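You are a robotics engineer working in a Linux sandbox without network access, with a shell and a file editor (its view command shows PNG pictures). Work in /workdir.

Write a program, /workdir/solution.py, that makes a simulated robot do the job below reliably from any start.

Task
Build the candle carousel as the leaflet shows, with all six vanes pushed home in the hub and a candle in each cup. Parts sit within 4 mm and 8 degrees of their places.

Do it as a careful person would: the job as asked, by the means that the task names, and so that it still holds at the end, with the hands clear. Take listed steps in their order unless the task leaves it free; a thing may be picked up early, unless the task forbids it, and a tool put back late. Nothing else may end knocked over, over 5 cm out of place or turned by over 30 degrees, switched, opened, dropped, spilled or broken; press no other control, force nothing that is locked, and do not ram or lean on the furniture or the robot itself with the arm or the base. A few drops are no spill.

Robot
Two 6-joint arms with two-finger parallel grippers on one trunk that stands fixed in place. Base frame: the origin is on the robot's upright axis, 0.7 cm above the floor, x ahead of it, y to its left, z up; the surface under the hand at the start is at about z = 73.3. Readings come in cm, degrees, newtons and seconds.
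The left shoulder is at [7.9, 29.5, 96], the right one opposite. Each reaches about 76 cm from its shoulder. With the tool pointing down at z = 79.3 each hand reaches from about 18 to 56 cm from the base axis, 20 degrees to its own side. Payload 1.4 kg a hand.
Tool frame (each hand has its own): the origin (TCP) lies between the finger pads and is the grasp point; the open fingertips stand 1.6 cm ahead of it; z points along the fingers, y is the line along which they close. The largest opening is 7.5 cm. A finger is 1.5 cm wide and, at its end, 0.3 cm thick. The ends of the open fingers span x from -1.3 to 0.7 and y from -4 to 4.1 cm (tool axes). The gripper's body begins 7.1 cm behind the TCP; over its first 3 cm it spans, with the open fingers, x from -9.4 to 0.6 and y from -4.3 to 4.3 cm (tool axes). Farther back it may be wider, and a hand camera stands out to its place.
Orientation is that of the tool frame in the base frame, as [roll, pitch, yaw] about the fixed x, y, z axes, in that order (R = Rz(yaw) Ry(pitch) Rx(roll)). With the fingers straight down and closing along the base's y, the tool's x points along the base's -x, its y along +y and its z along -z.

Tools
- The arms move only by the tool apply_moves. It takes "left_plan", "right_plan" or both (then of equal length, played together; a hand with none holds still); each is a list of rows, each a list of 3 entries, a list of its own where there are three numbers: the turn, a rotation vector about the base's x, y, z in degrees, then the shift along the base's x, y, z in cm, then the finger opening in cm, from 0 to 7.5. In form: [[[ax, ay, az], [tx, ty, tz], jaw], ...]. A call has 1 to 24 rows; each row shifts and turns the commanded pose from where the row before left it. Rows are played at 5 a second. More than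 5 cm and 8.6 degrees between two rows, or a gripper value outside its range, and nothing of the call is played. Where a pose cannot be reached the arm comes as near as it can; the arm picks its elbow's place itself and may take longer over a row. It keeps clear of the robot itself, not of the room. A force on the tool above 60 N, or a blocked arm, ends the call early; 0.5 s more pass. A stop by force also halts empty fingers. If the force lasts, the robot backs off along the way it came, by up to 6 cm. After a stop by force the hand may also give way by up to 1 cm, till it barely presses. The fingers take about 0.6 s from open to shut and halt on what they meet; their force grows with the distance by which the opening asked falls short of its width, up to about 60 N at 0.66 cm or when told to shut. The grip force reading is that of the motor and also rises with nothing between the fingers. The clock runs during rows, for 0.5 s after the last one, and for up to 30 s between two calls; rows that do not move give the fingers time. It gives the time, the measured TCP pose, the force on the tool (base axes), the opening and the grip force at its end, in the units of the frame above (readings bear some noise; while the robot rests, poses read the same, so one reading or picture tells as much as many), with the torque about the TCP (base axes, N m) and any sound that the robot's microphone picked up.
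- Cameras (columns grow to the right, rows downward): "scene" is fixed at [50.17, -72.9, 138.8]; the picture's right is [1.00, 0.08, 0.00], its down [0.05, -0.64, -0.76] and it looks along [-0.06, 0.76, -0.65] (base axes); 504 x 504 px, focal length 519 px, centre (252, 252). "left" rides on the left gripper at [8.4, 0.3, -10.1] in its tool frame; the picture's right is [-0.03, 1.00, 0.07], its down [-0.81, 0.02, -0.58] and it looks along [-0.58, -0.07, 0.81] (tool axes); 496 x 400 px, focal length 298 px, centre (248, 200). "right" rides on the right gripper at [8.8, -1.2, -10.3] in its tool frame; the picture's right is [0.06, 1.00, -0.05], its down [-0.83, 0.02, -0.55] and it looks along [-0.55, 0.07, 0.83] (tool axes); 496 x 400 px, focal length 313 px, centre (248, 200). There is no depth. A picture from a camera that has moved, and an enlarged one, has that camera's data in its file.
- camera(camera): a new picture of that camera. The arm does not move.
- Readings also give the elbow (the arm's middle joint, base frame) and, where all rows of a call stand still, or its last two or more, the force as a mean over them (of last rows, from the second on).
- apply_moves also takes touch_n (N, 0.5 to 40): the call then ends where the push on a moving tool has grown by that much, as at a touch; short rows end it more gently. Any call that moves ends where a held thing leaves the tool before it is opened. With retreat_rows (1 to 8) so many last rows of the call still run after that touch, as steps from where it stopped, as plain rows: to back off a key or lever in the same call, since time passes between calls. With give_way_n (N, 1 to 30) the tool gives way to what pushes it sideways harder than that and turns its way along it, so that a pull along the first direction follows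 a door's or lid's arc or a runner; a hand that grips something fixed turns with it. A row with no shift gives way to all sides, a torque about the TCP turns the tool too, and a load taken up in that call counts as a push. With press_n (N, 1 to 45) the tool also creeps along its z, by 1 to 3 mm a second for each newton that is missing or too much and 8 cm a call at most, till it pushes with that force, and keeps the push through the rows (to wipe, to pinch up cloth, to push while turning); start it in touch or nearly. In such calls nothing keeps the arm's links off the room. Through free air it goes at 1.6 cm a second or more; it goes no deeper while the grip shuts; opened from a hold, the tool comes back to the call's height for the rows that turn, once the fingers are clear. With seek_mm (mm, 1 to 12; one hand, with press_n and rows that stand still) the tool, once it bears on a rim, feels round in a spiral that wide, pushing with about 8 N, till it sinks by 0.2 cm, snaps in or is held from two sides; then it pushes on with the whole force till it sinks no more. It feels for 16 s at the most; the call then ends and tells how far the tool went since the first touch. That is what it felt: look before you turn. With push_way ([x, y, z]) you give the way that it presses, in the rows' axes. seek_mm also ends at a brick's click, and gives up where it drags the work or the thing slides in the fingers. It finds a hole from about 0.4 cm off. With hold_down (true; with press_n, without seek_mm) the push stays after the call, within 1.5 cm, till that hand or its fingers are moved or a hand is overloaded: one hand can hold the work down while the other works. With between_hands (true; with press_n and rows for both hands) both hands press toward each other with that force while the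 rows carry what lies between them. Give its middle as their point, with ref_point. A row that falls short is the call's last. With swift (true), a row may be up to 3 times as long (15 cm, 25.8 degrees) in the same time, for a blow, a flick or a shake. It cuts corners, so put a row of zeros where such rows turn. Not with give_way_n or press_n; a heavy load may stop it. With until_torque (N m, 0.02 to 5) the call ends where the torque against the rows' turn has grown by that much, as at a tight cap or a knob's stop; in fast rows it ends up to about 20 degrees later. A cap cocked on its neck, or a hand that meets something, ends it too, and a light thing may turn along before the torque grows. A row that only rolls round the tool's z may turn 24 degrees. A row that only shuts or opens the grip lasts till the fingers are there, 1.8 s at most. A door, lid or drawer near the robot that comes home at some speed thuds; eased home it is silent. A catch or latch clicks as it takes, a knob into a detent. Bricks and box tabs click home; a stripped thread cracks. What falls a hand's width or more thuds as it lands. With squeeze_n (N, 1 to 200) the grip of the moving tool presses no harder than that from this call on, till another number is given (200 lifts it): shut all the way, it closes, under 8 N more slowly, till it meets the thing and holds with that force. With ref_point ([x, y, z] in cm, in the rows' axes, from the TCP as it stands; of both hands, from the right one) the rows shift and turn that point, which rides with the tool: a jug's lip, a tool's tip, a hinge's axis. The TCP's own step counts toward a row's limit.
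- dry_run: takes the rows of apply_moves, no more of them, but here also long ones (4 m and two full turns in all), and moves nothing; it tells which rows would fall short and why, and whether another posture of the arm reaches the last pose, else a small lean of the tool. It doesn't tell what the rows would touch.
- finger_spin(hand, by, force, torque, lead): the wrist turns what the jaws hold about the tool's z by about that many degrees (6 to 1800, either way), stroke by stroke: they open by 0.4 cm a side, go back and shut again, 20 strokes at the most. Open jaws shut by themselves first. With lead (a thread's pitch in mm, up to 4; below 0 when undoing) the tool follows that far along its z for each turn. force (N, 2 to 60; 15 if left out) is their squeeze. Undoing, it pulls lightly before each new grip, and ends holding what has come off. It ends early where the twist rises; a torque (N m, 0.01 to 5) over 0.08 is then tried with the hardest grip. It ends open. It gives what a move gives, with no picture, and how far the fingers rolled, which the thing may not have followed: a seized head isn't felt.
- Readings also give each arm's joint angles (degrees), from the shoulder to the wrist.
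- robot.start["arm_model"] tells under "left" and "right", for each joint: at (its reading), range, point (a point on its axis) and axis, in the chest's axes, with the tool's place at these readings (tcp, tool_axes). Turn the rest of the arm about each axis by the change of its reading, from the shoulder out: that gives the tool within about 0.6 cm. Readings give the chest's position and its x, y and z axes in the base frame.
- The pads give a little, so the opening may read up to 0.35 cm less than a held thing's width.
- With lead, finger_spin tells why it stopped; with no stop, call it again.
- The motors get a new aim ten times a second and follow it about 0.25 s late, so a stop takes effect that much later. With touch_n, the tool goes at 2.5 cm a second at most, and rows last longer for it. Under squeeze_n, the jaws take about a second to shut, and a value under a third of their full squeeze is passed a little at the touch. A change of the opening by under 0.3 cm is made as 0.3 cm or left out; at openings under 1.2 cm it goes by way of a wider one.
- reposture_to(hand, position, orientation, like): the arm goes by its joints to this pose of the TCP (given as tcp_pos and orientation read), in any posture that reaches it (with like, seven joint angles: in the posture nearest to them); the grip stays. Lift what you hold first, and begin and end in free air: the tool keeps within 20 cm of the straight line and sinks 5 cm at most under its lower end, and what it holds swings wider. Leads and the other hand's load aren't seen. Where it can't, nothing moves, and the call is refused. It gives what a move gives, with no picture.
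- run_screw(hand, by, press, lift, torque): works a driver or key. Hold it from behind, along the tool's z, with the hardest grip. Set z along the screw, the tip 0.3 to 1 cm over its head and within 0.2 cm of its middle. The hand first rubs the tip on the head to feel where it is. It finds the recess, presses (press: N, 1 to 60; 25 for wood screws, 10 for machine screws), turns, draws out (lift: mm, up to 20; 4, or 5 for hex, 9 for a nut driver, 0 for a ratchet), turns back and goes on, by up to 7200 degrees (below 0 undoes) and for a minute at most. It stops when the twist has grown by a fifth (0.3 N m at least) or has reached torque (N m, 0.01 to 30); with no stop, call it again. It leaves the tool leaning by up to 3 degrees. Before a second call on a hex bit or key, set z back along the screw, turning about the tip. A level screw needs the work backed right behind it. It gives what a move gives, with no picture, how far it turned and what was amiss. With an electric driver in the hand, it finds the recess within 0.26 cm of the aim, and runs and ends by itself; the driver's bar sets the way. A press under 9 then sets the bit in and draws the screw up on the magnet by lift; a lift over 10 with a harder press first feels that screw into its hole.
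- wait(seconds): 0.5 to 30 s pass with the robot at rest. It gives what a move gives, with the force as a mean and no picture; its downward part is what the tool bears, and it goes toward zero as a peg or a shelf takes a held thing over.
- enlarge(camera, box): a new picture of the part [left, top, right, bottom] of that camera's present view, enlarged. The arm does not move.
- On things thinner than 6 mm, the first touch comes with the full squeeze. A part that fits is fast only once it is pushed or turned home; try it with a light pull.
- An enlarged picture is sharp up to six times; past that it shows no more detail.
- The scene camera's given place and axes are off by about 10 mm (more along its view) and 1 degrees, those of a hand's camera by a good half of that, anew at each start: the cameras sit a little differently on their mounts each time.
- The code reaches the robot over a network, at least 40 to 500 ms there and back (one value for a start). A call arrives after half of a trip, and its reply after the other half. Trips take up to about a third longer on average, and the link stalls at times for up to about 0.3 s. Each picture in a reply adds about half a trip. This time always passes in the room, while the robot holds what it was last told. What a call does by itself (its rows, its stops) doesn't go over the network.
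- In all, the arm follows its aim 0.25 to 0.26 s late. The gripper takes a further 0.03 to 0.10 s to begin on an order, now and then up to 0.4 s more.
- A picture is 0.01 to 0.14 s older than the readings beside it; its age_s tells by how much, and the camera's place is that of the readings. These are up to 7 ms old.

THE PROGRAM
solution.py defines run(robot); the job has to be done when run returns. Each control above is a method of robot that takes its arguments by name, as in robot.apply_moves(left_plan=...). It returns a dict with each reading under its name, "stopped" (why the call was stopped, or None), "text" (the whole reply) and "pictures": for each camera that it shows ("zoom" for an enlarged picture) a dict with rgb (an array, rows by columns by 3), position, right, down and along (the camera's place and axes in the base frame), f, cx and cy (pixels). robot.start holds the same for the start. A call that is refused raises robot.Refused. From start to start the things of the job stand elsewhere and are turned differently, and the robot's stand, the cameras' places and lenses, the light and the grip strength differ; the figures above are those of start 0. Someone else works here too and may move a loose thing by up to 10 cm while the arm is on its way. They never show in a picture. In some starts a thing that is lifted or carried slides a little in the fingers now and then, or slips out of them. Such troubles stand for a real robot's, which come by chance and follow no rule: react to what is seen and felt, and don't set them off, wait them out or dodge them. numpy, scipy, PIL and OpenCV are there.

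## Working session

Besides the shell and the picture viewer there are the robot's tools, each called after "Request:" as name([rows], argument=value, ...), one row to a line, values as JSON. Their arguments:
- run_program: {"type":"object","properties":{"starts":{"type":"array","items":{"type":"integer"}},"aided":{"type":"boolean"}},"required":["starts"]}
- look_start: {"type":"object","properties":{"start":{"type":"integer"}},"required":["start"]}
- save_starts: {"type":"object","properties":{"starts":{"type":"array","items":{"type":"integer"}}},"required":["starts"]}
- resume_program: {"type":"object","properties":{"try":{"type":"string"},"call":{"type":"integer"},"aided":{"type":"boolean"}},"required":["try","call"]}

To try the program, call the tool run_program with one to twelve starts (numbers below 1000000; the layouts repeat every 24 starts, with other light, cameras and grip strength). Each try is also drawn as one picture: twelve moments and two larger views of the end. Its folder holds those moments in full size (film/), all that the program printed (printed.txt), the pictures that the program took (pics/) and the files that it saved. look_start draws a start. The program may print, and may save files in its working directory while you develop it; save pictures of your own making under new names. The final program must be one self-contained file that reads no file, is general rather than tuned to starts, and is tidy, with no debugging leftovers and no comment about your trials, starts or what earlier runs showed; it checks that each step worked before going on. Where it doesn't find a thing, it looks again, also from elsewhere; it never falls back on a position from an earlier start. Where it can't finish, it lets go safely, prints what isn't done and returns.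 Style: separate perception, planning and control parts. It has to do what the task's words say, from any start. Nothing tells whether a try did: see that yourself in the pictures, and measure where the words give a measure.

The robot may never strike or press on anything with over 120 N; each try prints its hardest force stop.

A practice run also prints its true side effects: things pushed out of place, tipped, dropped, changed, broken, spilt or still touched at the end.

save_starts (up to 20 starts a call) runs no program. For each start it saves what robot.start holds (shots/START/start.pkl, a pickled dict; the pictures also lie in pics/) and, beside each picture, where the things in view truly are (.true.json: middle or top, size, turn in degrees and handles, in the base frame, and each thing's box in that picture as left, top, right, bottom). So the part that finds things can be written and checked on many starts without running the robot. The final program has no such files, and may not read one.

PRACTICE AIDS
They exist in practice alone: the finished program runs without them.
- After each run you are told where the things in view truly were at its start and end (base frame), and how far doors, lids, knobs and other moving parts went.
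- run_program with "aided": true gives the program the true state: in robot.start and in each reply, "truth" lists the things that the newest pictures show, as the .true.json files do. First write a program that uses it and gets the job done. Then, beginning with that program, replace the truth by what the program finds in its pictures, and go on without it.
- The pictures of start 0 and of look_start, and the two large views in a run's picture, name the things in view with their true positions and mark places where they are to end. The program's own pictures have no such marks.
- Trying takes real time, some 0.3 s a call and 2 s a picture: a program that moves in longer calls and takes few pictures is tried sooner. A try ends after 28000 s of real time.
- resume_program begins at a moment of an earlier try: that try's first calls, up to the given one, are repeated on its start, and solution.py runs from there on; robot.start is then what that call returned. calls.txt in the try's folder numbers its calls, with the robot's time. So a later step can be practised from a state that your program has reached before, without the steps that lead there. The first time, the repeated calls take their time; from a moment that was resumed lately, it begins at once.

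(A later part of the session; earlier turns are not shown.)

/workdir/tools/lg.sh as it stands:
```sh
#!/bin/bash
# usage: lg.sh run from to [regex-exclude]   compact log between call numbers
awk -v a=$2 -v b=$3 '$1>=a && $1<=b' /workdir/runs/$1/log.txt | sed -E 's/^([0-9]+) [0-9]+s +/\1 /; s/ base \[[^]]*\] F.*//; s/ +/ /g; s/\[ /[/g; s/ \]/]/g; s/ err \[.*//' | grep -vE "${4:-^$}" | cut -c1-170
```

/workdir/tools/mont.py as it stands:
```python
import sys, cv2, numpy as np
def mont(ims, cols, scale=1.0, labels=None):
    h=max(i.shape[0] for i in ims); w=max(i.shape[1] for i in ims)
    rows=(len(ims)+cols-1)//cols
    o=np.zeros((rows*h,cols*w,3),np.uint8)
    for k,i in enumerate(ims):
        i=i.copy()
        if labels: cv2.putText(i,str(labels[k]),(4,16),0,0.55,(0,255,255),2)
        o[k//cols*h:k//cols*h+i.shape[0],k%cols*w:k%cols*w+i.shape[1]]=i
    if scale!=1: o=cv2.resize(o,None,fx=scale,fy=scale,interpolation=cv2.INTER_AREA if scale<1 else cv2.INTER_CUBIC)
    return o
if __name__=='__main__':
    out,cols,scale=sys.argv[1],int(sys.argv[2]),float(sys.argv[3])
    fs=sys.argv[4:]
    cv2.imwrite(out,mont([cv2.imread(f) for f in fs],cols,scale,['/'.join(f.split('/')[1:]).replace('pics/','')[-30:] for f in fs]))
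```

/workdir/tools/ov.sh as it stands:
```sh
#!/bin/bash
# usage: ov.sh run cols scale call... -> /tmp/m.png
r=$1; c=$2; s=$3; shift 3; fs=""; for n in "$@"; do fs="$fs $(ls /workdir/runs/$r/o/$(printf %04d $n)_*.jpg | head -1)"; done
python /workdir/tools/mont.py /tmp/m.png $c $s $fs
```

View /tmp/m.png

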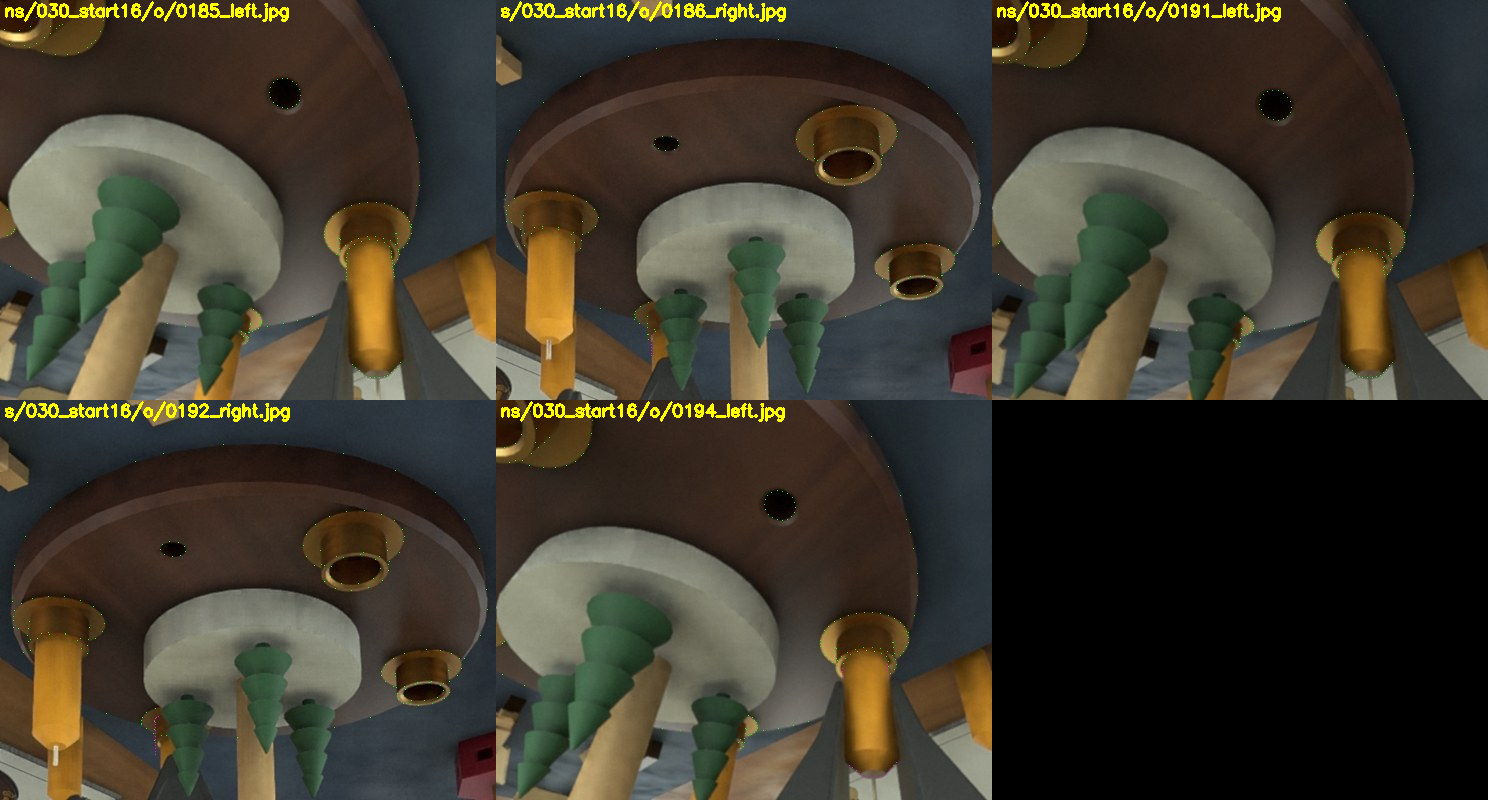

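```bash
cd /workdir && for s in 12 13 15 17; do echo == $s; grep -E "candle (pushed|released|shaken)|TROUBLE.*candle|TAKE.*candle|before candle" runs/030_start$s/log.txt | sed -E 's/^([0-9]+) [0-9]+s +/\1 /; s/\] \[.*/]/; s/ +/ /g; s/\[ /[/g; s/ \]/]/g; s/\[.step.*//; s/\* candle //; s/CHECKPOINT.*/--/; s/cost [0-9.]+ //' | tr '\n' ';' | sed 's/--;/\n/g' | cut -c1-600; done
```

```text
== 12
89 
89 TAKE left candle [36.57 41.25 77.22] tilt 20 yaw 23 [0. 0. 3.3];119 shaken [-0.03 0.03 -0.54 -0.48 0.15 0.47] base [-0.03 0.04] F [-10.3, 6.5, -2.1];122 pushed 2 [-0.15 0.39 2.63];125 pushed 5 [-0.26 0.46 3.48];130 released [0.17 0.68 4.74];130 TROUBLE the candle is not home ;133 
133 TAKE left candle [28.79 17.3 77.44] tilt 10 yaw -36 [0. 0. 3.3];164 shaken [-0.09 0.03 -0.95 0.96 1.04 -0.17] base [-0.12 -0.24] F [-6.0, 2.9, -1.4];167 pushed 2 [-0. 0.1 1.03];170 pushed 5 [0.14 0.61 5.03];175 released [0.02 0.45 5.45];175 TROUBLE the candle is not home ;178 
178 TAKE left candle [51.27 47.45 77.36] tilt 5 yaw 60 [0. 0. 3.3];207 shaken [-0.04 0.04 -0.65 0.15 0.75 0.3] base [-0.06 -0.24] F [-2.7, 2.6, -0.5];211 TROUBLE the candle or its seat is out of sight ;223 
223 TAKE left candle [40.34 2.6 79.97] tilt 12 yaw -85 [0. 0. 3.3];258 TROUBLE the candle or its seat is out of sight ;262 
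262 TAKE right candle [40.28 2.35 79.67] tilt 20 yaw 45 [0. 0. 3.3];301 TROUBLE the candle or its seat is out of sight ;305 
305 TAKE left candle [40.88 1.19 80.05] tilt 7 yaw -140 [0. 0. 3.3];343 shaken [-0.03 0.01 -0.95 -2.55 0.02 -6.12] base [-0.02 -0.32] F [1.1, -0.4, 0.9];346 pushed 2 [0.07 0.07 2.76];349 pushed 5 [-0.04 0.38 4.47];354 released [0.02 0.39 4.93];354 TROUBLE the candle is not home ;363 
363 TAKE right candle [40.5 1.94 79.44] tilt 4 yaw -217 [0. 0. 3.3];386 pushed 2 [0.05 0.15 2.28];390 TROUBLE the candle or its seat is out of sight ;394 
394 TAKE left candle [41.13 1.69 80.22] tilt 45 yaw -50 [0. 0. 3.3];422 pushed 2 [0.02 0.09 2.65];425 pushed 5 [0. 0.03 2.12];430 released [-0. 0.01 1.38];430 
430 TAKE left candle [45.18 46.94 77.34] tilt 1 yaw 70 [0. 0. 3.3];463 shaken [-0.04 0.01 -0.62 0.25 -0.16 -0.16] base [-0.18 -0.51] F [0.6, 0.2, -0.8];466 pushed 2 [-0.03 0.06 0.9];469 pushed 5 [-0.02 0.04 0.55];474 released [-0.01 0.04 0.81];
== 13
88 
88 TAKE left candle [30.95 50.64 75.32] tilt 15 yaw 34 [0. 0. 3.3];130 shaken [-0.07 -0. -0.1 0.25 -0.3 -0.95] base [-0.07 0.48] F [4.0, -1.8, 1.7];133 pushed 2 [-0.27 0.23 0.85];136 pushed 5 [-0.1 0.03 1.11];141 released [0.03 0.01 0.79];141 
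141 TAKE left candle [31.9 38.24 76.45] tilt 10 yaw 25 [0. 0. 3.3];168 shaken [-0.03 0.02 -0.78 0.95 0.9 0.85] base [0. 0.01] F [-0.5, 0.6, -0.6];172 TROUBLE the candle or its seat is out of sight ;177 
177 TAKE left candle [52.64 13.02 78.19] tilt 12 yaw 13 [0. 0. 3.3];194 pushed 2 [0.16 0.03 0.19];197 pushed 5 [0.15 0.02 0.3];202 released [0.31 0.09 1.06];202 TROUBLE the candle is not home ;204 
204 TAKE left candle [52.91 13. 78.45] tilt 9 yaw -80 [0. 0. 3.3];233 shaken [-0.05 -0.01 -0.82 -0.61 0.98 0.35] base [0.02 -0.08] F [3.1, -0.4, 0.3];237 TROUBLE the candle or its seat is out of sight ;249 
249 TAKE left candle [53.17 13.09 78.42] tilt 14 yaw -11 [0. 0. 3.3];282 shaken [-0.02 0.03 -0.6 -1.33 0.85 0.93] base [-0.1 -0.23] F [-9.7, 3.9, -1.2];286 TROUBLE the candle or its seat is out of sight ;291 
291 TAKE left candle [53.31 13.44 77.97] tilt 22 yaw -108 [0. 0. 3.3];313 TROUBLE the fingers do not get to the candle ;314 
314 TAKE left candle [53.59 13.11 77.53] tilt 56 yaw -61 [0. 0. 3.3];353 shaken [-0.02 -0. -0.5 1.26 1.08 -0.38] base [0.21 0.95] F [0.1, -1.2, -0.3];356 pushed 2 [0.05 0.06 1.81];359 pushed 5 [0.02 0.08 2.13];364 released [-0.38 0.03 1.81];364 TROUBLE the candle is not home ;372 
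372 TAKE left candle [54.83 11.77 78.29] tilt 14 yaw -52 [0. 0. 3.3];386 TROUBLE the candle or its seat is out of sight ;390 
390 TAKE left candle [51.04 41.64 76.44] tilt 35 yaw 0 [0. 0. 3.3];418 shaken [0.04 -0.05 -0.64 0.07 -0.03 -1.41] base [0.27 0.38] F [0.6, -1.4, 1.3];421 pushed 2 [-0.06 0.27 2.36];424 pushed 5 [-0.06 0.28 1.28];429 released [0.06 0.06 2.55];429 
429 TAKE left candle [51.1 37.13 76.3] tilt 35 yaw 1 [0. 0. 3.3];456 shaken [-0.08 0.07 -0.53 1.49 1.89 -0.1] base [0.06 -0.18] F [0.0, -0.3, 1.3];459 pushed 2 [0.06 0.75 8.19];464 released [0.23 0.91 8.54];464 TROUBLE the candle is not home ;
== 15
96 
96 TAKE left candle [31.98 45.63 76.98] tilt 15 yaw -14 [0. 0. 3.3];127 shaken [-0.19 0.18 -0.67 0.73 2.55 0.07] base [-0.04 -0.02] F [-2.2, 0.8, -1.6];130 pushed 2 [0.05 0.5 3.58];133 pushed 5 [0.07 0.36 2.71];138 released [0.13 0.48 1.29];138 TROUBLE the candle is not home ;141 
141 TAKE left candle [29.22 48.59 76.2] tilt 10 yaw 34 [0. 0. 3.3];170 shaken [-0.06 0.01 -0.81 0.52 1.38 1.15] base [-0.1 -0.1] F [-4.7, 1.9, -0.4];174 TROUBLE the candle or its seat is out of sight ;178 
178 TAKE left candle [51.22 14.15 79.31] tilt 8 yaw -56 [0. 0. 3.3];224 shaken [-0.05 -0.03 -0.66 -0.64 0.46 -1.39] base [-0.06 -0.17] F [-0.8, -0.5, -0.3];227 pushed 2 [-0.14 0.01 1.03];230 pushed 5 [-0.11 0.01 0.88];235 released [0.03 0.02 0.84];235 
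235 TAKE left candle [60.74 50.74 75.94] tilt 29 yaw 13 [0. 0. 3.3];266 pushed 2 [0.01 0.08 1.47];269 pushed 5 [-0.18 0.04 1.09];274 released [0.02 0.02 1.49];274 
274 TAKE left candle [55.9 40.7 77.18] tilt 48 yaw -228 [0. 0. 3.3];305 
308 
315 
320 
323 
330 
335 
== 17
100 
100 TAKE right candle [41.74 17.75 77.55] tilt 36 yaw 72 [0. 0. 3.3];143 shaken [-0.09 -0.09 -0.73 -3.32 2.66 -0.02] base [0.01 -0.18] F [-2.8, 0.5, -0.6];146 pushed 2 [-0.01 0.21 6.98];149 pushed 5 [0.06 0.07 1.02];154 released [0.07 0.03 5.05];154 
154 TAKE left candle [38. 45.37 76.58] tilt 35 yaw 22 [0. 0. 3.3];186 shaken [0.06 -0.09 -0.64 -0.69 -1.15 0.1] base [-0.13 0.] F [-3.2, 1.2, 1.1];189 pushed 2 [0.29 0.2 0.98];192 pushed 5 [0.04 0.21 1.11];195 pushed 9 [0.2 0.01 0.67];200 released [0.05 0.1 4.62];200 
200 TAKE left candle [39.33 34.55 77.72] tilt 21 yaw 0 [0. 0. 3.3];229 shaken [0.02 0.01 -0.22 -0.17 0.04 0.45] base [-0.26 -0.24] F [-1.1, 1.2, 0.2];232 pushed 2 [0.37 0.27 0.93];235 pushed 5 [-0.07 0.26 0.94];239 TROUBLE the candle or its seat is out of sight ;248 
248 TAKE left candle [60.98 44.46 76.95] tilt 26 yaw 24 [0. 0. 3.3];294 shaken [0.02 0. -0.33 -0.18 -0.23 0.14] base [-0.33 -0.28] F [0.2, 0.2, 1.7];297 pushed 2 [0.39 0.07 1.11];300 pushed 5 [0.22 0.02 0.36];303 pushed 9 [0.21 0.1 1.25];306 pushed 14 [0.22 0.09 0.35];309 pushed 20 [0.23 0.06 0.78];312 pushed 28 [0.2 0.03 0.35];317 released [0.24 0.03 0.46];1116 
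1116 TAKE left candle [57.96 8.19 79.7] tilt 46 yaw -264 [0. 0. 3.3];
```

```bash
cd /workdir && tools/lg.sh 030_start12 112 133 "glide|steer"; tools/ov.sh 030_start12 3 1 118 119 124 125 129 130
```

```text
113 * candle at 0.25 [0.18 -0.08 0.7 -0.51 -0.26 0.64]
114 see left base True q0.97 n76 s1 [-0.02 -0.04 -0.02 0.15 0.13 0.07]
114 see left candle True q0.90 n55 s0 [0. -0. 0.01 -0.16 0.17 -0.09]
115 see right base True q0.96 n336 s1 [0.01 -0.03 0. 0.16 -0.02 -0.01]
115 see right candle True q0.97 n38 s0 [0.01 0.04 0.01 -0.04 0.06 -0.05]
116 * candle at -0.4 [0.05 0.01 0.19 -0.4 0.18 0.71]
118 see left base True q0.99 n64 s1 [0.04 0.05 -0.01 0.12 0.04 0.11]
118 see left candle True q0.87 n33 s0 [-0. 0.01 0.04 -0.09 0.31 -0.15]
119 see right base True q0.96 n328 s1 [0.06 0. 0.02 0.11 0.03 0.01]
119 see right candle None q1.00 n15 s0 [-0.01 -0.01 -0.01 0.12 -0.25 0.02]
119 * candle shaken [-0.03 0.03 -0.54 -0.48 0.15 0.47]
121 see left base True q0.98 n58 s1 [0.07 0.07 0.04 0.07 0.04 0.05]
121 see left candle True q0.96 n32 s4 [0.02 -0.33 -0.22 3.43 5.87 -2.48]
122 see right base True q0.96 n326 s3 [0.1 0.01 0.04 0.08 -0.02 0.]
122 * candle pushed 2 [-0.15 0.39 2.63] [-0.17 0.35 -0.15 2.28 1.31 -0.]
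124 see left base True q0.93 n56 s1 [-0.18 0.05 0.03 0.1 0.15 -0.08]
124 see left candle True q0.82 n39 s2 [-0.03 -0.11 -0.14 2.55 -1.54 -0.01]
125 see right base True q0.95 n308 s4 [-0.08 0.03 0.15 0.1 -0.17 0.06]
125 * candle pushed 5 [-0.26 0.46 3.48] [-0.25 0.38 -0.26 2.86 1.99 -0.]
127 grip 3.34 3.28 0.0
129 see left base True q0.97 n78 s3 [-0.02 -0.12 0.01 0.03 -0.32 0.28]
129 see left candle True q0.91 n81 s5 [0.04 0.32 -0.32 1.11 0.15 0.19]
130 see right base True q0.95 n323 s2 [-0.04 -0.03 0.04 0.05 0.28 -0.13]
130 see right candle False q0.63 n78 s38 [-0.26 -0.25 -0.2 -0.1 5.34 -4.18]
130 * candle released [0.17 0.68 4.74] [-0.38 0.57 0.17 4.03 2.5 -0.]
130 TROUBLE the candle is not home ['step', 'fit_from_above', 'verify']
130 CHECKPOINT stock scale 0.9965
132 regain left candle True from 0.48 [0.27 -0.55 -0.11 -4.71 -2.87 0.25]
133 see scene base True q0.87 n200 s1 [-0.02 -0.03 -0.01 -0.04 -0.03 0.01]
133 CHECKPOINT before candle scale 0.9965
133 PLAN 0.6 left relay None 0.7s
133 TAKE left candle [28.79 17.3 77.44] cost 0.1 tilt 10 yaw -36 [0. 0. 3.3] [-0.33 0. 0.56]
```

View /tmp/m.png

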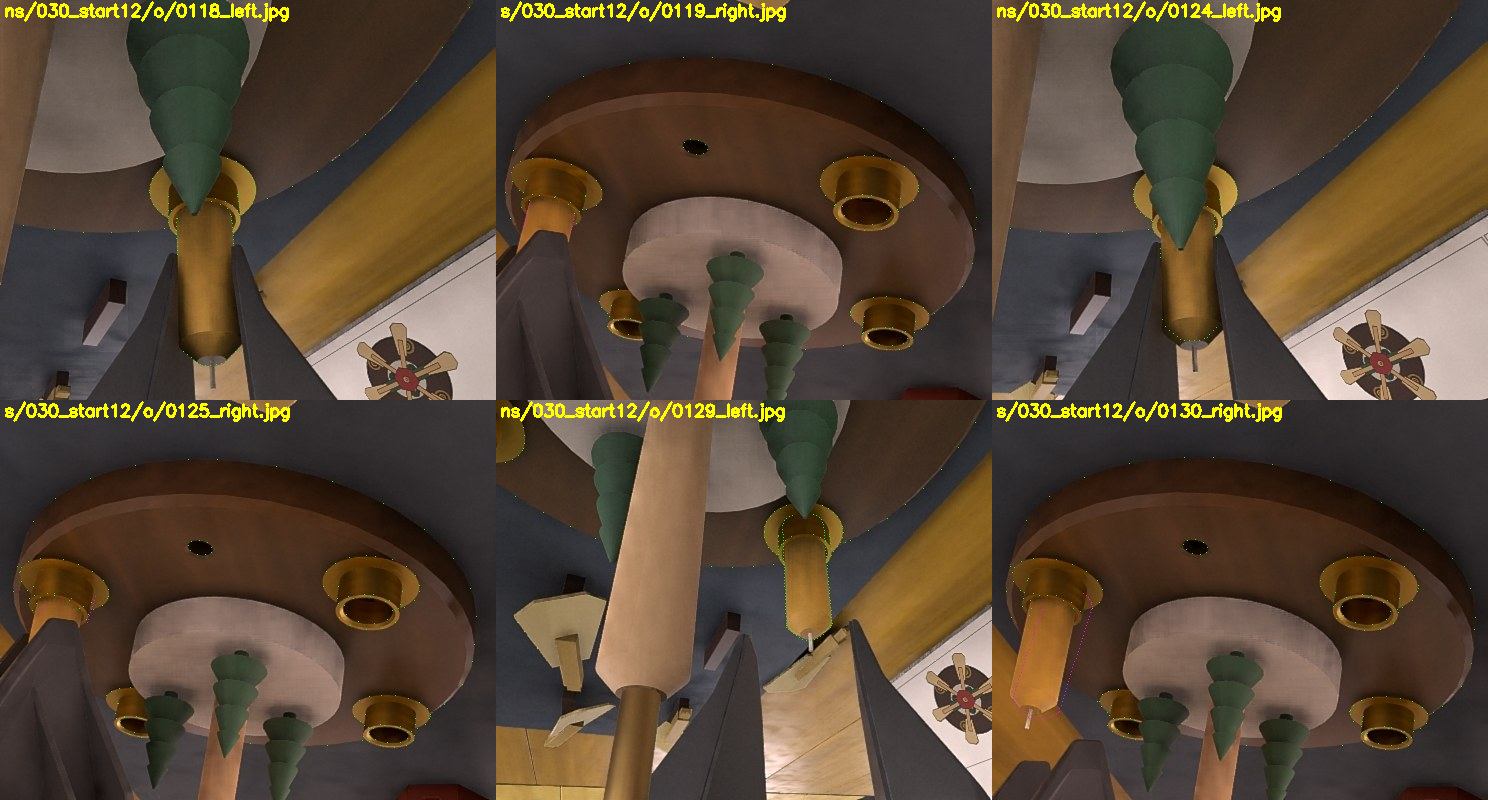

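```bash
cd /workdir && cat > tools/sm.sh <<'E'
#!/bin/bash
# usage: sm.sh run from to : one line per step
awk -v a=${2:-0} -v b=${3:-99999} '$1>=a && $1<=b' /workdir/runs/$1/log.txt | grep -E "\* [a-z]+ (pushed|released)|TROUBLE|TAKE|CHECKPOINT before|grip 0 |RESULT|FORGET|TEXT" | sed -E 's/^([0-9]+) [0-9]+s +/\1 /; s/\[.(step|take_stock).*//; s/ +/ /g; s/\[ /[/g; s/ \]/]/g; s/^[0-9]+ \* [a-z]+ pushed ([0-9]+) \[([-0-9.]+) .*/\1N:\2/; s/\] \[.*/]/; s/^[0-9]+ \* [a-z]+ released/rel/; s/^([0-9]+) CHECKPOINT before ([a-z]+).*/--\1 \2/; s/cost [0-9.]+ //; s/ (yaw -?[0-9]+) .*/ \1/; s/^[0-9]+ grip 0 ([0-9.]+) .*/g\1/; s/TAKE (.)[a-z]+ /\1:/; s/\.[0-9]+([] ].*tilt)/\1/; s/\.[0-9]+([] ].*tilt)/\1/; s/ tilt / t/; s/ yaw / y/' | tr '\n' ';' | sed 's/--/\n/g' | cut -c1-420; echo
E
chmod +x tools/sm.sh; tools/sm.sh 030_start12 474; tools/sm.sh 030_start17 317
```

```text
rel [-0.01 0.04 0.81];
474 post;474 l:post [50 37 83.17] t20 y-0;g1.51;2N:-0.01;5N:0.02;rel [0. 0. 0.03];
518 post;518 l:post [50 42 83.15] t25 y11;g1.51;2N:-0.05;5N:-0.04;rel [0.01 0.05 0.04];
562 bridge;562 l:bridge [32 12 75.55] t25 y-87;g2.45;2N:0.07;5N:0.07;rel [0.03 0.14 1.61];
648 hub;648 l:hub [37 26 77.35] t20 y-4;g1.4;2N:-0.05;5N:0.;rel [-0.07 0.22 0.92];
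687 vane;687 r:vane [54 -24 76.77] t5 y-266;g0.97;701 l:vane [41 -22 87.88] t79 y-78;g0.11;725 r:hub [45 7 95.71] t64 y51;g4.9;8N:0.71;14N:0.01;20N:0.01;rel [-0.06 0.07 0.42];
769 vane;769 r:vane [44 -11 76.83] t1 y-82;g0.97;781 l:vane [41 -22 87.84] t83 y-72;g0.11;801 r:hub [45 8 95.96] t65 y-0;g4.9;8N:0.04;14N:0.03;rel [-0.09 0.15 0.76];
853 vane;853 r:vane [45 -25 76.86] t0 y-103;g0.97;865 l:vane [43 -21 88.74] t49 y42;g0.11;885 r:hub [45 8 95.98] t67 y-0;g4.9;8N:0.19;14N:0.04;rel [-0.12 0.17 1.06];
924 vane;924 r:vane [33 -24 76.29] t20 y-7;g2.05;931 TROUBLE the fingers did not close on the vane ;
936 vane;936 r:vane [33 -24 76.22] t24 y-8;g2.02;943 TROUBLE the fingers did not close on the vane ;
946 vane;946 r:vane [32 -12 75.8] t5 y-226;g1.01;959 l:vane [41 -21 87.57] t84 y-71;g0.11;983 r:hub [44 8 96.05] t69 y1;g4.9;8N:0.89;14N:0.04;20N:0.04;rel [-0.17 0.16 0.62];
1022 vane;1022 r:vane [33 -24 76.25] t24 y-8;g0.97;1032 TROUBLE the hands find no place to pass the vane ;
1036 vane;1040 TROUBLE there is no way to grasp a vane ;1041 FORGET vane [33.25 -6.36 76.37];
1047 vane;1047 r:vane [60 -10 74.98] t23 y-267;g0.94;1075 l:vane [42 -20 88.01] t69 y-43;g0.11;1095 r:hub [44 8 96.05] t70 y-1;g4.9;8N:0.82;14N:0.17;20N:0.16;rel [0.01 0.05 2.23];
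1137 vane;1137 r:vane [33 -6 75.29] t18 y32;g0.97;1147 TROUBLE the hands find no place to pass the vane ;
1151 vane;1155 TROUBLE there is no way to grasp a vane ;1156 FORGET vane [32.98 -6.51 76.28];
1162 vane;1162 r:vane [32 -6 75.8] t13 y32;1167 TEXT None ['the right forearm leant on something, up to 5 N'];1168 TEXT None ['the right forearm leant on something, up to 7 N'];1169 TEXT None ['the right forearm leant on something, up to 8 N'];1170 TEXT None ['the right forearm leant on something, up to 8 N'];1171 TEXT None ['the right forearm leant on something, up to 7 N'];1172 TEXT None ['the right forearm leant o
1205 bridge;1205 TROUBLE there is no way to grasp a bridge ;
1207 bridge;1207 TROUBLE there is no way to grasp a bridge ;
1208 bridge;1208 TROUBLE there is no way to grasp a bridge ;
1216 bridge;1216 TROUBLE there is no way to grasp a bridge ;
1217 bridge;1217 TROUBLE there is no way to grasp a bridge ;1221 RESULT ['bridge', 'vane', 'vane'];

rel [0.24 0.03 0.46];
317 post;317 l:post [62 31 83.25] t40 y-1;g1.5;2N:0.03;5N:0.01;rel [0.02 0.02 0.14];
361 post;361 l:post [63 37 82.55] t34 y12;g1.5;2N:0.02;5N:0.01;rel [-0.04 0.03 0.18];
400 bridge;400 r:bridge [39 2 75.6] t5 y68;g2.42;414 l:bridge [43 -11 86.52] t75 y-131;g1.08;2N:0.1;5N:0.1;rel [0.04 0.09 1.56];
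474 hub;474 l:hub [46 23 77.49] t40 y-14;g1.4;2N:-0.01;5N:0.06;rel [0.06 0.16 0.69];
512 vane;512 r:vane [49 -28 76.88] t6 y87;g0.94;525 l:vane [41 -22 88.1] t80 y-78;g0.1;545 r:hub [53 3 95.78] t65 y32;g4.87;8N:0.88;14N:-0.01;20N:-0.03;rel [-0.12 0.15 0.84];
610 vane;610 r:vane [50 -14 76.99] t15 y87;627 TROUBLE the fingers do not get to the vane ;
629 vane;629 r:vane [58 -29 76.87] t1 y-114;g0.98;647 l:vane [42 -21 88.47] t84 y-90;g1.08;661 TROUBLE the fingers did not close on the vane ;
665 vane;667 l:vane [34 -21 88.27] t84 y-89;g1.08;681 TROUBLE the fingers did not close on the vane ;
689 vane;691 l:vane [26 -21 89.39] t65 y-110;g1.05;704 TROUBLE the fingers did not close on the vane ;
708 vane;711 l:vane [33 -10 89.06] t63 y-103;g1.15;724 TROUBLE the fingers did not close on the vane ;
728 vane;730 l:vane [41 -10 88.67] t71 y-125;g1.05;743 TROUBLE the fingers did not close on the vane ;
751 vane;753 l:vane [34 1 89.8] t43 y-116;g1.08;764 TROUBLE the fingers did not close on the vane ;
768 vane;770 l:vane [26 1 89.78] t42 y-115;g0.1;790 r:hub [53 4 95.78] t65 y1;g4.87;8N:0.74;14N:0.36;20N:-0.12;26N:-0.2;rel [-0.03 0.09 0.77];
864 vane;864 r:vane [58 -15 76.98] t25 y86;g0.98;878 l:vane [29 -21 98.39] t44 y23;g0.1;897 r:hub [52 4 95.81] t66 y0;g4.87;1000 TROUBLE the vane does not go in ;
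1004 vane;1006 r:hub [51 4 95.88] t65 y60;g4.87;8N:1.17;14N:0.26;20N:0.29;26N:0.31;32N:0.35;38N:0.39;44N:0.4;50N:0.38;rel [-0.04 0.06 3.05];
1065 vane;1065 r:vane [38 -32 75.72] t2 y-28;1068 TROUBLE the vane has moved ;
1069 vane;1069 r:vane [33 -20 75.47] t15 y-263;1072 TROUBLE the vane is not where it was ;1072 FORGET vane [33.99 -20.41 75.47];
1083 vane;1083 r:vane [46 -14 75.83] t17 y-270;1099 TROUBLE the fingers do not get to the vane ;
1108 bridge;1108 TROUBLE there is no way to grasp a bridge ;
1110 bridge;1110 TROUBLE there is no way to grasp a bridge ;
1111 bridge;1111 TROUBLE there is no way to grasp a bridge ;
1116 candle;1116 l:candle [57 8 79.7] t46 y-264;1118 TROUBLE the left arm finds no free way ;
1120 bridge;1120 TROUBLE there is no way to grasp a bridge ;1122 RESULT ['bridge', 'vane', 'vane', 'vane'];
```

```bash
cd /workdir && tools/lg.sh 030_start17 610 665 "glide|scene"; tools/ov.sh 030_start17 4 0.75 614 616 620 647 650 651 655 656
```

```text
610 see right hub True q0.96 n240 s2 [0. -0.01 0.09 -0.43 0.4 0.05]
610 see right vane True q0.98 n62 s10 [0.02 0. 0.08 -0.31 1.3 -0.02]
610 * vane released [-0.12 0.15 0.84] [0.14 -0.12 -0.05 0.09 -0.1 0.82]
610 CHECKPOINT before vane scale 0.9822
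610 PLAN 10.3 right relay (9.05, 0, 0) 0.8s
610 TAKE right vane [50.05 -14.66 76.99] cost 0.1 tilt 15 yaw 87 [2.75 0. 0.] [-0.22 0. 0.84]
612 see right vane True q0.92 n96 s3 [0.1 -0.19 0.04 0.58 0.66 1.15]
614 regain right vane True from 0.21 [-2.38 0.41 -1.36 -0.76 4.32 5.7]
614 see right vane True q0.83 n112 s11 [2.48 -0.8 0.97 0.53 7.15 0.12]
621 steer 6 False 6.8->5.9 [-0.75 0.11 -0.63 -0.84 1.52 0.11]
622 see right vane True q0.91 n131 s15 [0.13 -0.22 -0.13 0.69 -0.07 0.36]
627 steer 5 False 6.8->7.0 [-0.9 -0.11 -0.71 -1.26 1.43 -0.08]
627 * tool grasping [0.89 0.09 0.7 1.26 -1.43 0.08]
627 TROUBLE the fingers do not get to the vane ['step', 'fit_vane', 'fetch', 'pick_up', '<lambda>', 'close_on']
627 CHECKPOINT stock scale 0.9823
629 CHECKPOINT before vane scale 0.9823
629 PLAN 10.6 right relay (9.05, 0, 0) 1.0s
629 TAKE right vane [58.03 -29.62 76.87] cost 0.0 tilt 1 yaw -114 [2.75 0. 0.] [-0.22 0. 0.84]
632 see right vane True q0.95 n139 s1 [-0.01 0.18 0.1 -0.1 -0.63 -0.65]
634 see right vane True q0.93 n143 s2 [-0. 0.03 0.09 0.22 0.08 0.01]
639 steer 4 True 1.1->1.0 [0.06 -0.02 0.15 0.43 -0.17 0.01]
640 see right vane True q0.93 n140 s4 [-0. 0.1 0.05 0.29 0.01 0.12]
642 steer 2 True 1.4->1.4 [0.08 -0.05 0.21 0.73 -0.41 -0.05]
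642 * tool grasping [-0.07 0.06 -0.21 -0.73 0.41 0.05]
643 grip 0 0.98 33.4
645 regain right vane True from 0.91 [-0.09 0.1 0.13 0.09 -0.41 -0.83]
647 see right vane True q0.92 n135 s0 [0.02 -0.02 0.06 -0.54 0.6 0.26]
647 TAKE left vane [42.78 -21.84 88.47] cost 0.0 tilt 84 yaw -90 [9.05 0. 0.] [-0.33 0. 0.56]
650 see right vane True q0.90 n134 s0 [0. -0. -0. 0.06 0.09 -0.04]
651 see left tool True q0.79 n127 s17 [0.24 -0.14 0.46 0.69 0.13 0.56]
651 see left vane True q0.94 n159 s26 [0.16 0.04 0.11 0.07 1.57 -0.89]
653 see right vane True q0.94 n114 s3 [-0. -0. 0.04 0.16 0.3 0.03]
654 see left tool True q0.82 n129 s6 [0.01 -0.01 0.26 -0.09 0.12 0.06]
654 see left vane True q0.93 n162 s6 [-0.05 -0.01 0.03 0.12 0.31 -0.12]
658 steer 3 True 2.1->0.4 [-0.02 0.06 -0.02 0.39 -0. 0.4]
659 see right vane True q0.88 n87 s3 [0. 0. 0.04 0.16 0.15 0.01]
659 see right tool None q0.84 n19 s14 [-0.32 0.21 0.11 -0.01 0.13 -0.07]
660 see left tool True q0.80 n129 s4 [0.04 -0. 0.2 -0.06 0.18 0.03]
660 see left vane True q0.93 n161 s8 [-0.01 0.03 0.02 0.35 0.2 0.12]
660 steer 0 True 1.0->1.0 [-0.1 -0.12 0.03 0.33 -0.04 0.61]
660 * tool grasping [0.11 0.12 -0.04 -0.33 0.04 -0.61]
661 grip 0 1.08 55.9
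661 TROUBLE the fingers did not close on the vane ['step', 'fit_vane', 'fetch', 'hand_over', '<lambda>', 'close_on']
661 CHECKPOINT stock scale 0.9829
662 grip 2.68 2.69 0.1
664 regain right vane True from 0.90 [0.01 -0.04 -0.13 -0.54 -0.47 -0.13]
665 CHECKPOINT before vane scale 0.9829
665 PLAN 9.5 right relay (9.05, 0, 0) 0.3sls: cannot access '/workdir/runs/030_start17/o/0616_*.jpg': No such file or directory
ls: cannot access '/workdir/runs/030_start17/o/0620_*.jpg': No such file or directory
ls: cannot access '/workdir/runs/030_start17/o/0655_*.jpg': No such file or directory
ls: cannot access '/workdir/runs/030_start17/o/0656_*.jpg': No such file or directory
```

View /tmp/m.png

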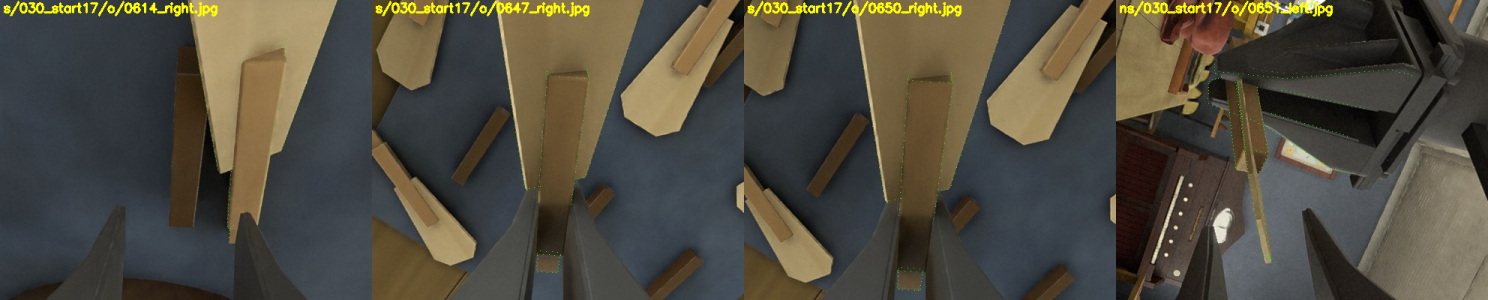

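```bash
cd /workdir; tools/ov.sh 030_start17 3 1 612 622 659 660 763 764 2>/dev/null; ls runs/030_start17/pics | wc -l; ls runs/030_start17/pics | sed -n '1,6p'; sed -n '660,663p' runs/030_start17/calls.txt | cut -c1-200
```

```text
946
000_left.json
000_left.png
000_right.json
000_right.png
000_scene.json
000_scene.png
660 937.9 s enlarge
661 940.0 s apply_moves
662 941.5 s apply_moves
663 943.8 s apply_moves
```

View /tmp/m.png

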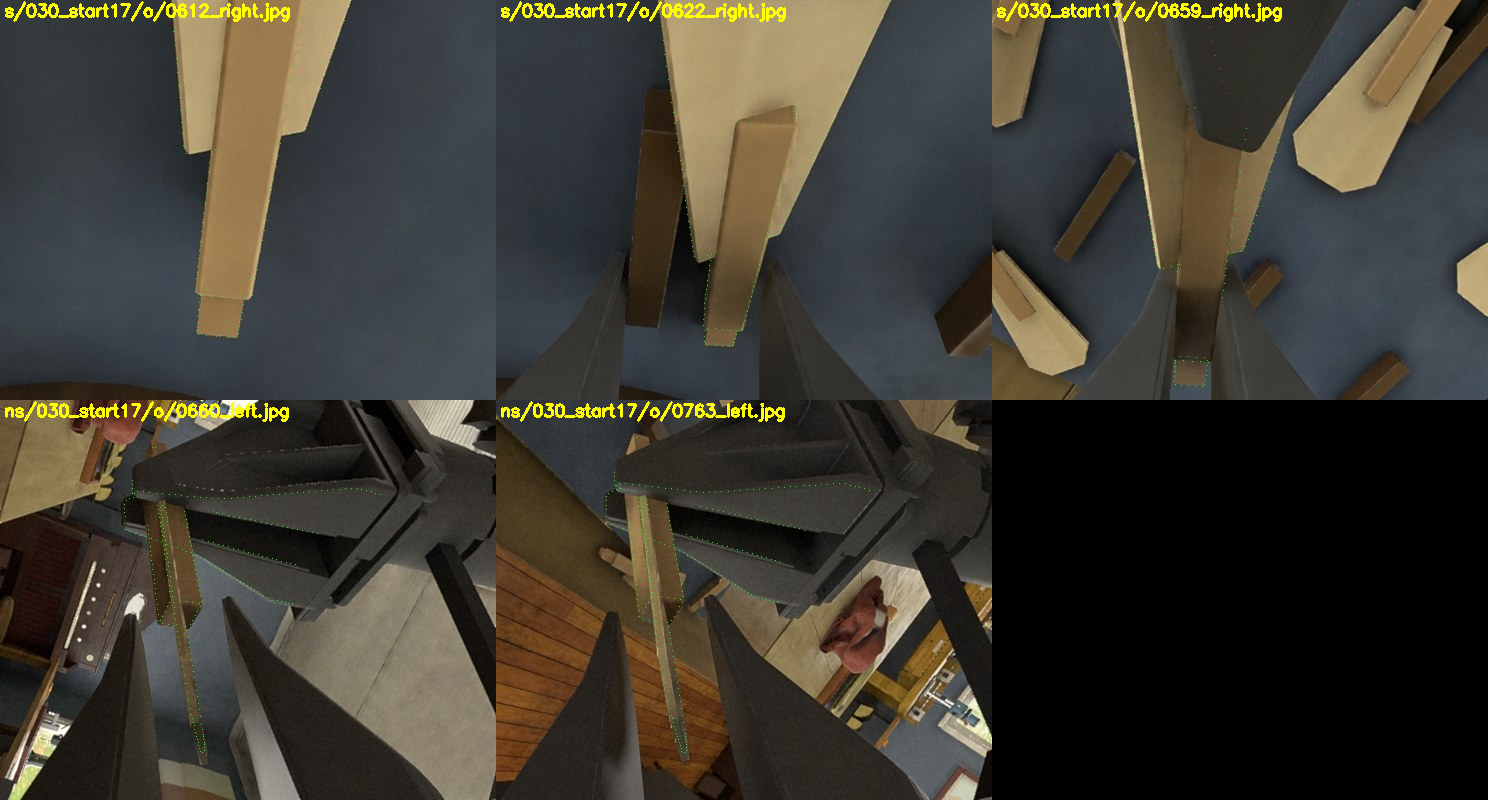

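```bash
cd /workdir && tools/lg.sh 030_start12 924 931 "scene"; tools/lg.sh 030_start12 1027 1040 "scene|steer"; tools/lg.sh 030_start12 1162 1167 "scene|steer"; p=runs/030_start12/pics; ls $p | grep -E "^(9[23].|10[23].)_.*png" | head -3; ls $p | tail -3;  tools/ov.sh 030_start12 3 1 926 927 928 929 930 1027 1028 1029 1164 1166 2>/dev/null
```

```text
924 see right hub True q0.96 n194 s1 [0.08 -0.01 -0.06 -0.12 0.16 0.04]
924 * vane released [-0.12 0.17 1.06] [0.17 -0.12 -0.05 -0.42 -0.97 0.03]
924 CHECKPOINT before vane scale 0.9881
924 PLAN 11.4 right relay (9.05, 0, 0) 1.0s
924 TAKE right vane [33.18 -24.06 76.29] cost 0.5 tilt 20 yaw -7 [3.3 0. 0.] [-0.22 0. 0.84]
925 glide right 2 [34.83 -24.79 82.94] q [9. 7. 134. 14. -1. 17.]
926 see right vane True q0.90 n188 s4 [-0.18 -0.22 0.05 0.45 -1.36 -0.97]
927 glide right 1 [34.73 -24.74 78.98] q [10. 15. 137. 5. -2. 18.]
928 see right vane True q0.89 n176 s16 [-0.24 0.13 0.02 0.08 -0.74 -0.07]
929 glide right 1 [34.74 -24.69 77.5] q [10. 18. 138. 2. -3. 19.]
929 steer 0 True 0.7->0.7 [0.1 0.06 0.01 -0.03 -0.08 0.05]
930 see right vane True q0.86 n169 s4 [-0.09 -0.02 -0.01 0.09 -0.22 -0.04]
930 steer 0 True 0.5->0.5 [0.08 -0.02 0. -0.18 -0.02 -0.07]
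930 * tool grasping [-0.08 0.02 -0. 0.18 0.02 0.07]
931 grip 0 2.05 36.4
931 TROUBLE the fingers did not close on the vane ['step', 'fit_vane', 'fetch', 'pick_up', '<lambda>', 'close_on']
931 CHECKPOINT stock scale 0.9882
1027 glide right 1 [34.62 -24.82 77.59] q [12. 15. 142. -5. -6. 21.]
1029 see right vane True q0.92 n169 s1 [-0.01 -0.01 -0.03 0.09 -0.03 0.17]
1029 * tool grasping [0.09 0.05 -0.02 0.19 -0.21 0.15]
1030 grip 0 0.97 38.1
1031 glide right 1 [34.75 -24.73 80.99] q [11. 8. 140. 4. -6. 21.]
1032 regain right vane True from 0.92 [-0.19 0.1 -0.38 -14.36 8.63 -2.71]
1032 TROUBLE the hands find no place to pass the vane ['step', 'fit_vane', 'fetch', 'hand_over']
1032 CHECKPOINT stock scale 0.9871
1034 glide left 1 [41.63 27.38 96.43] q [22. 43. 91. 78. -79. 11.]
1035 regain right vane True from 0.92 [0.05 -0. -0.05 -0.17 -0.05 0.11]
1036 CHECKPOINT before vane scale 0.9871
1037 glide right 3 [34.91 -5.42 81.14] q [41. 29. 108. 23. -2. 11.]
1038 glide right 1 [35.13 -5.32 77.16] q [41. 34. 110. 15. -3. 11.]
1039 grip 2.83 2.88 0.0
1040 glide right 1 [33.98 -6.21 81.87] q [41. 25. 111. 23. -3. 11.]
1040 TROUBLE there is no way to grasp a vane ['step', 'fit_vane', 'fetch', '<lambda>', 'plan_fetch']
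1040 CHECKPOINT stock scale 0.9871
1162 CHECKPOINT before vane scale 0.9871
1162 PLAN 15.9 right relay (9.05, 0, 0) 1.1s
1162 TAKE right vane [32.94 -6.34 75.8] cost 2.8 tilt 13 yaw 32 [2.75 0. 0.] [0.03 0. 1.49]
1163 glide right 2 [35.77 -5.9 82.24] q [35. 36. 94. 39. 9. 4.]
1164 see right vane True q0.91 n195 s4 [0.02 -0.33 0.24 1.01 1.36 1.92]
1165 glide right 1 [36.45 -4.82 79.32] q [35. 40. 96. 32. 12. 5.]
1166 see right vane True q0.90 n177 s4 [0.12 0.05 0.02 -0.02 0.22 0.07]
1167 TEXT None ['the right forearm leant on something, up to 5 N']
1167 glide right 1 [36.88 -4.48 78.14] q [35. 41. 96. 29. 12. 5.]
1020_zoom.png
1023_zoom.png
1028_zoom.png
992_zoom.png
994_zoom.json
994_zoom.png
```

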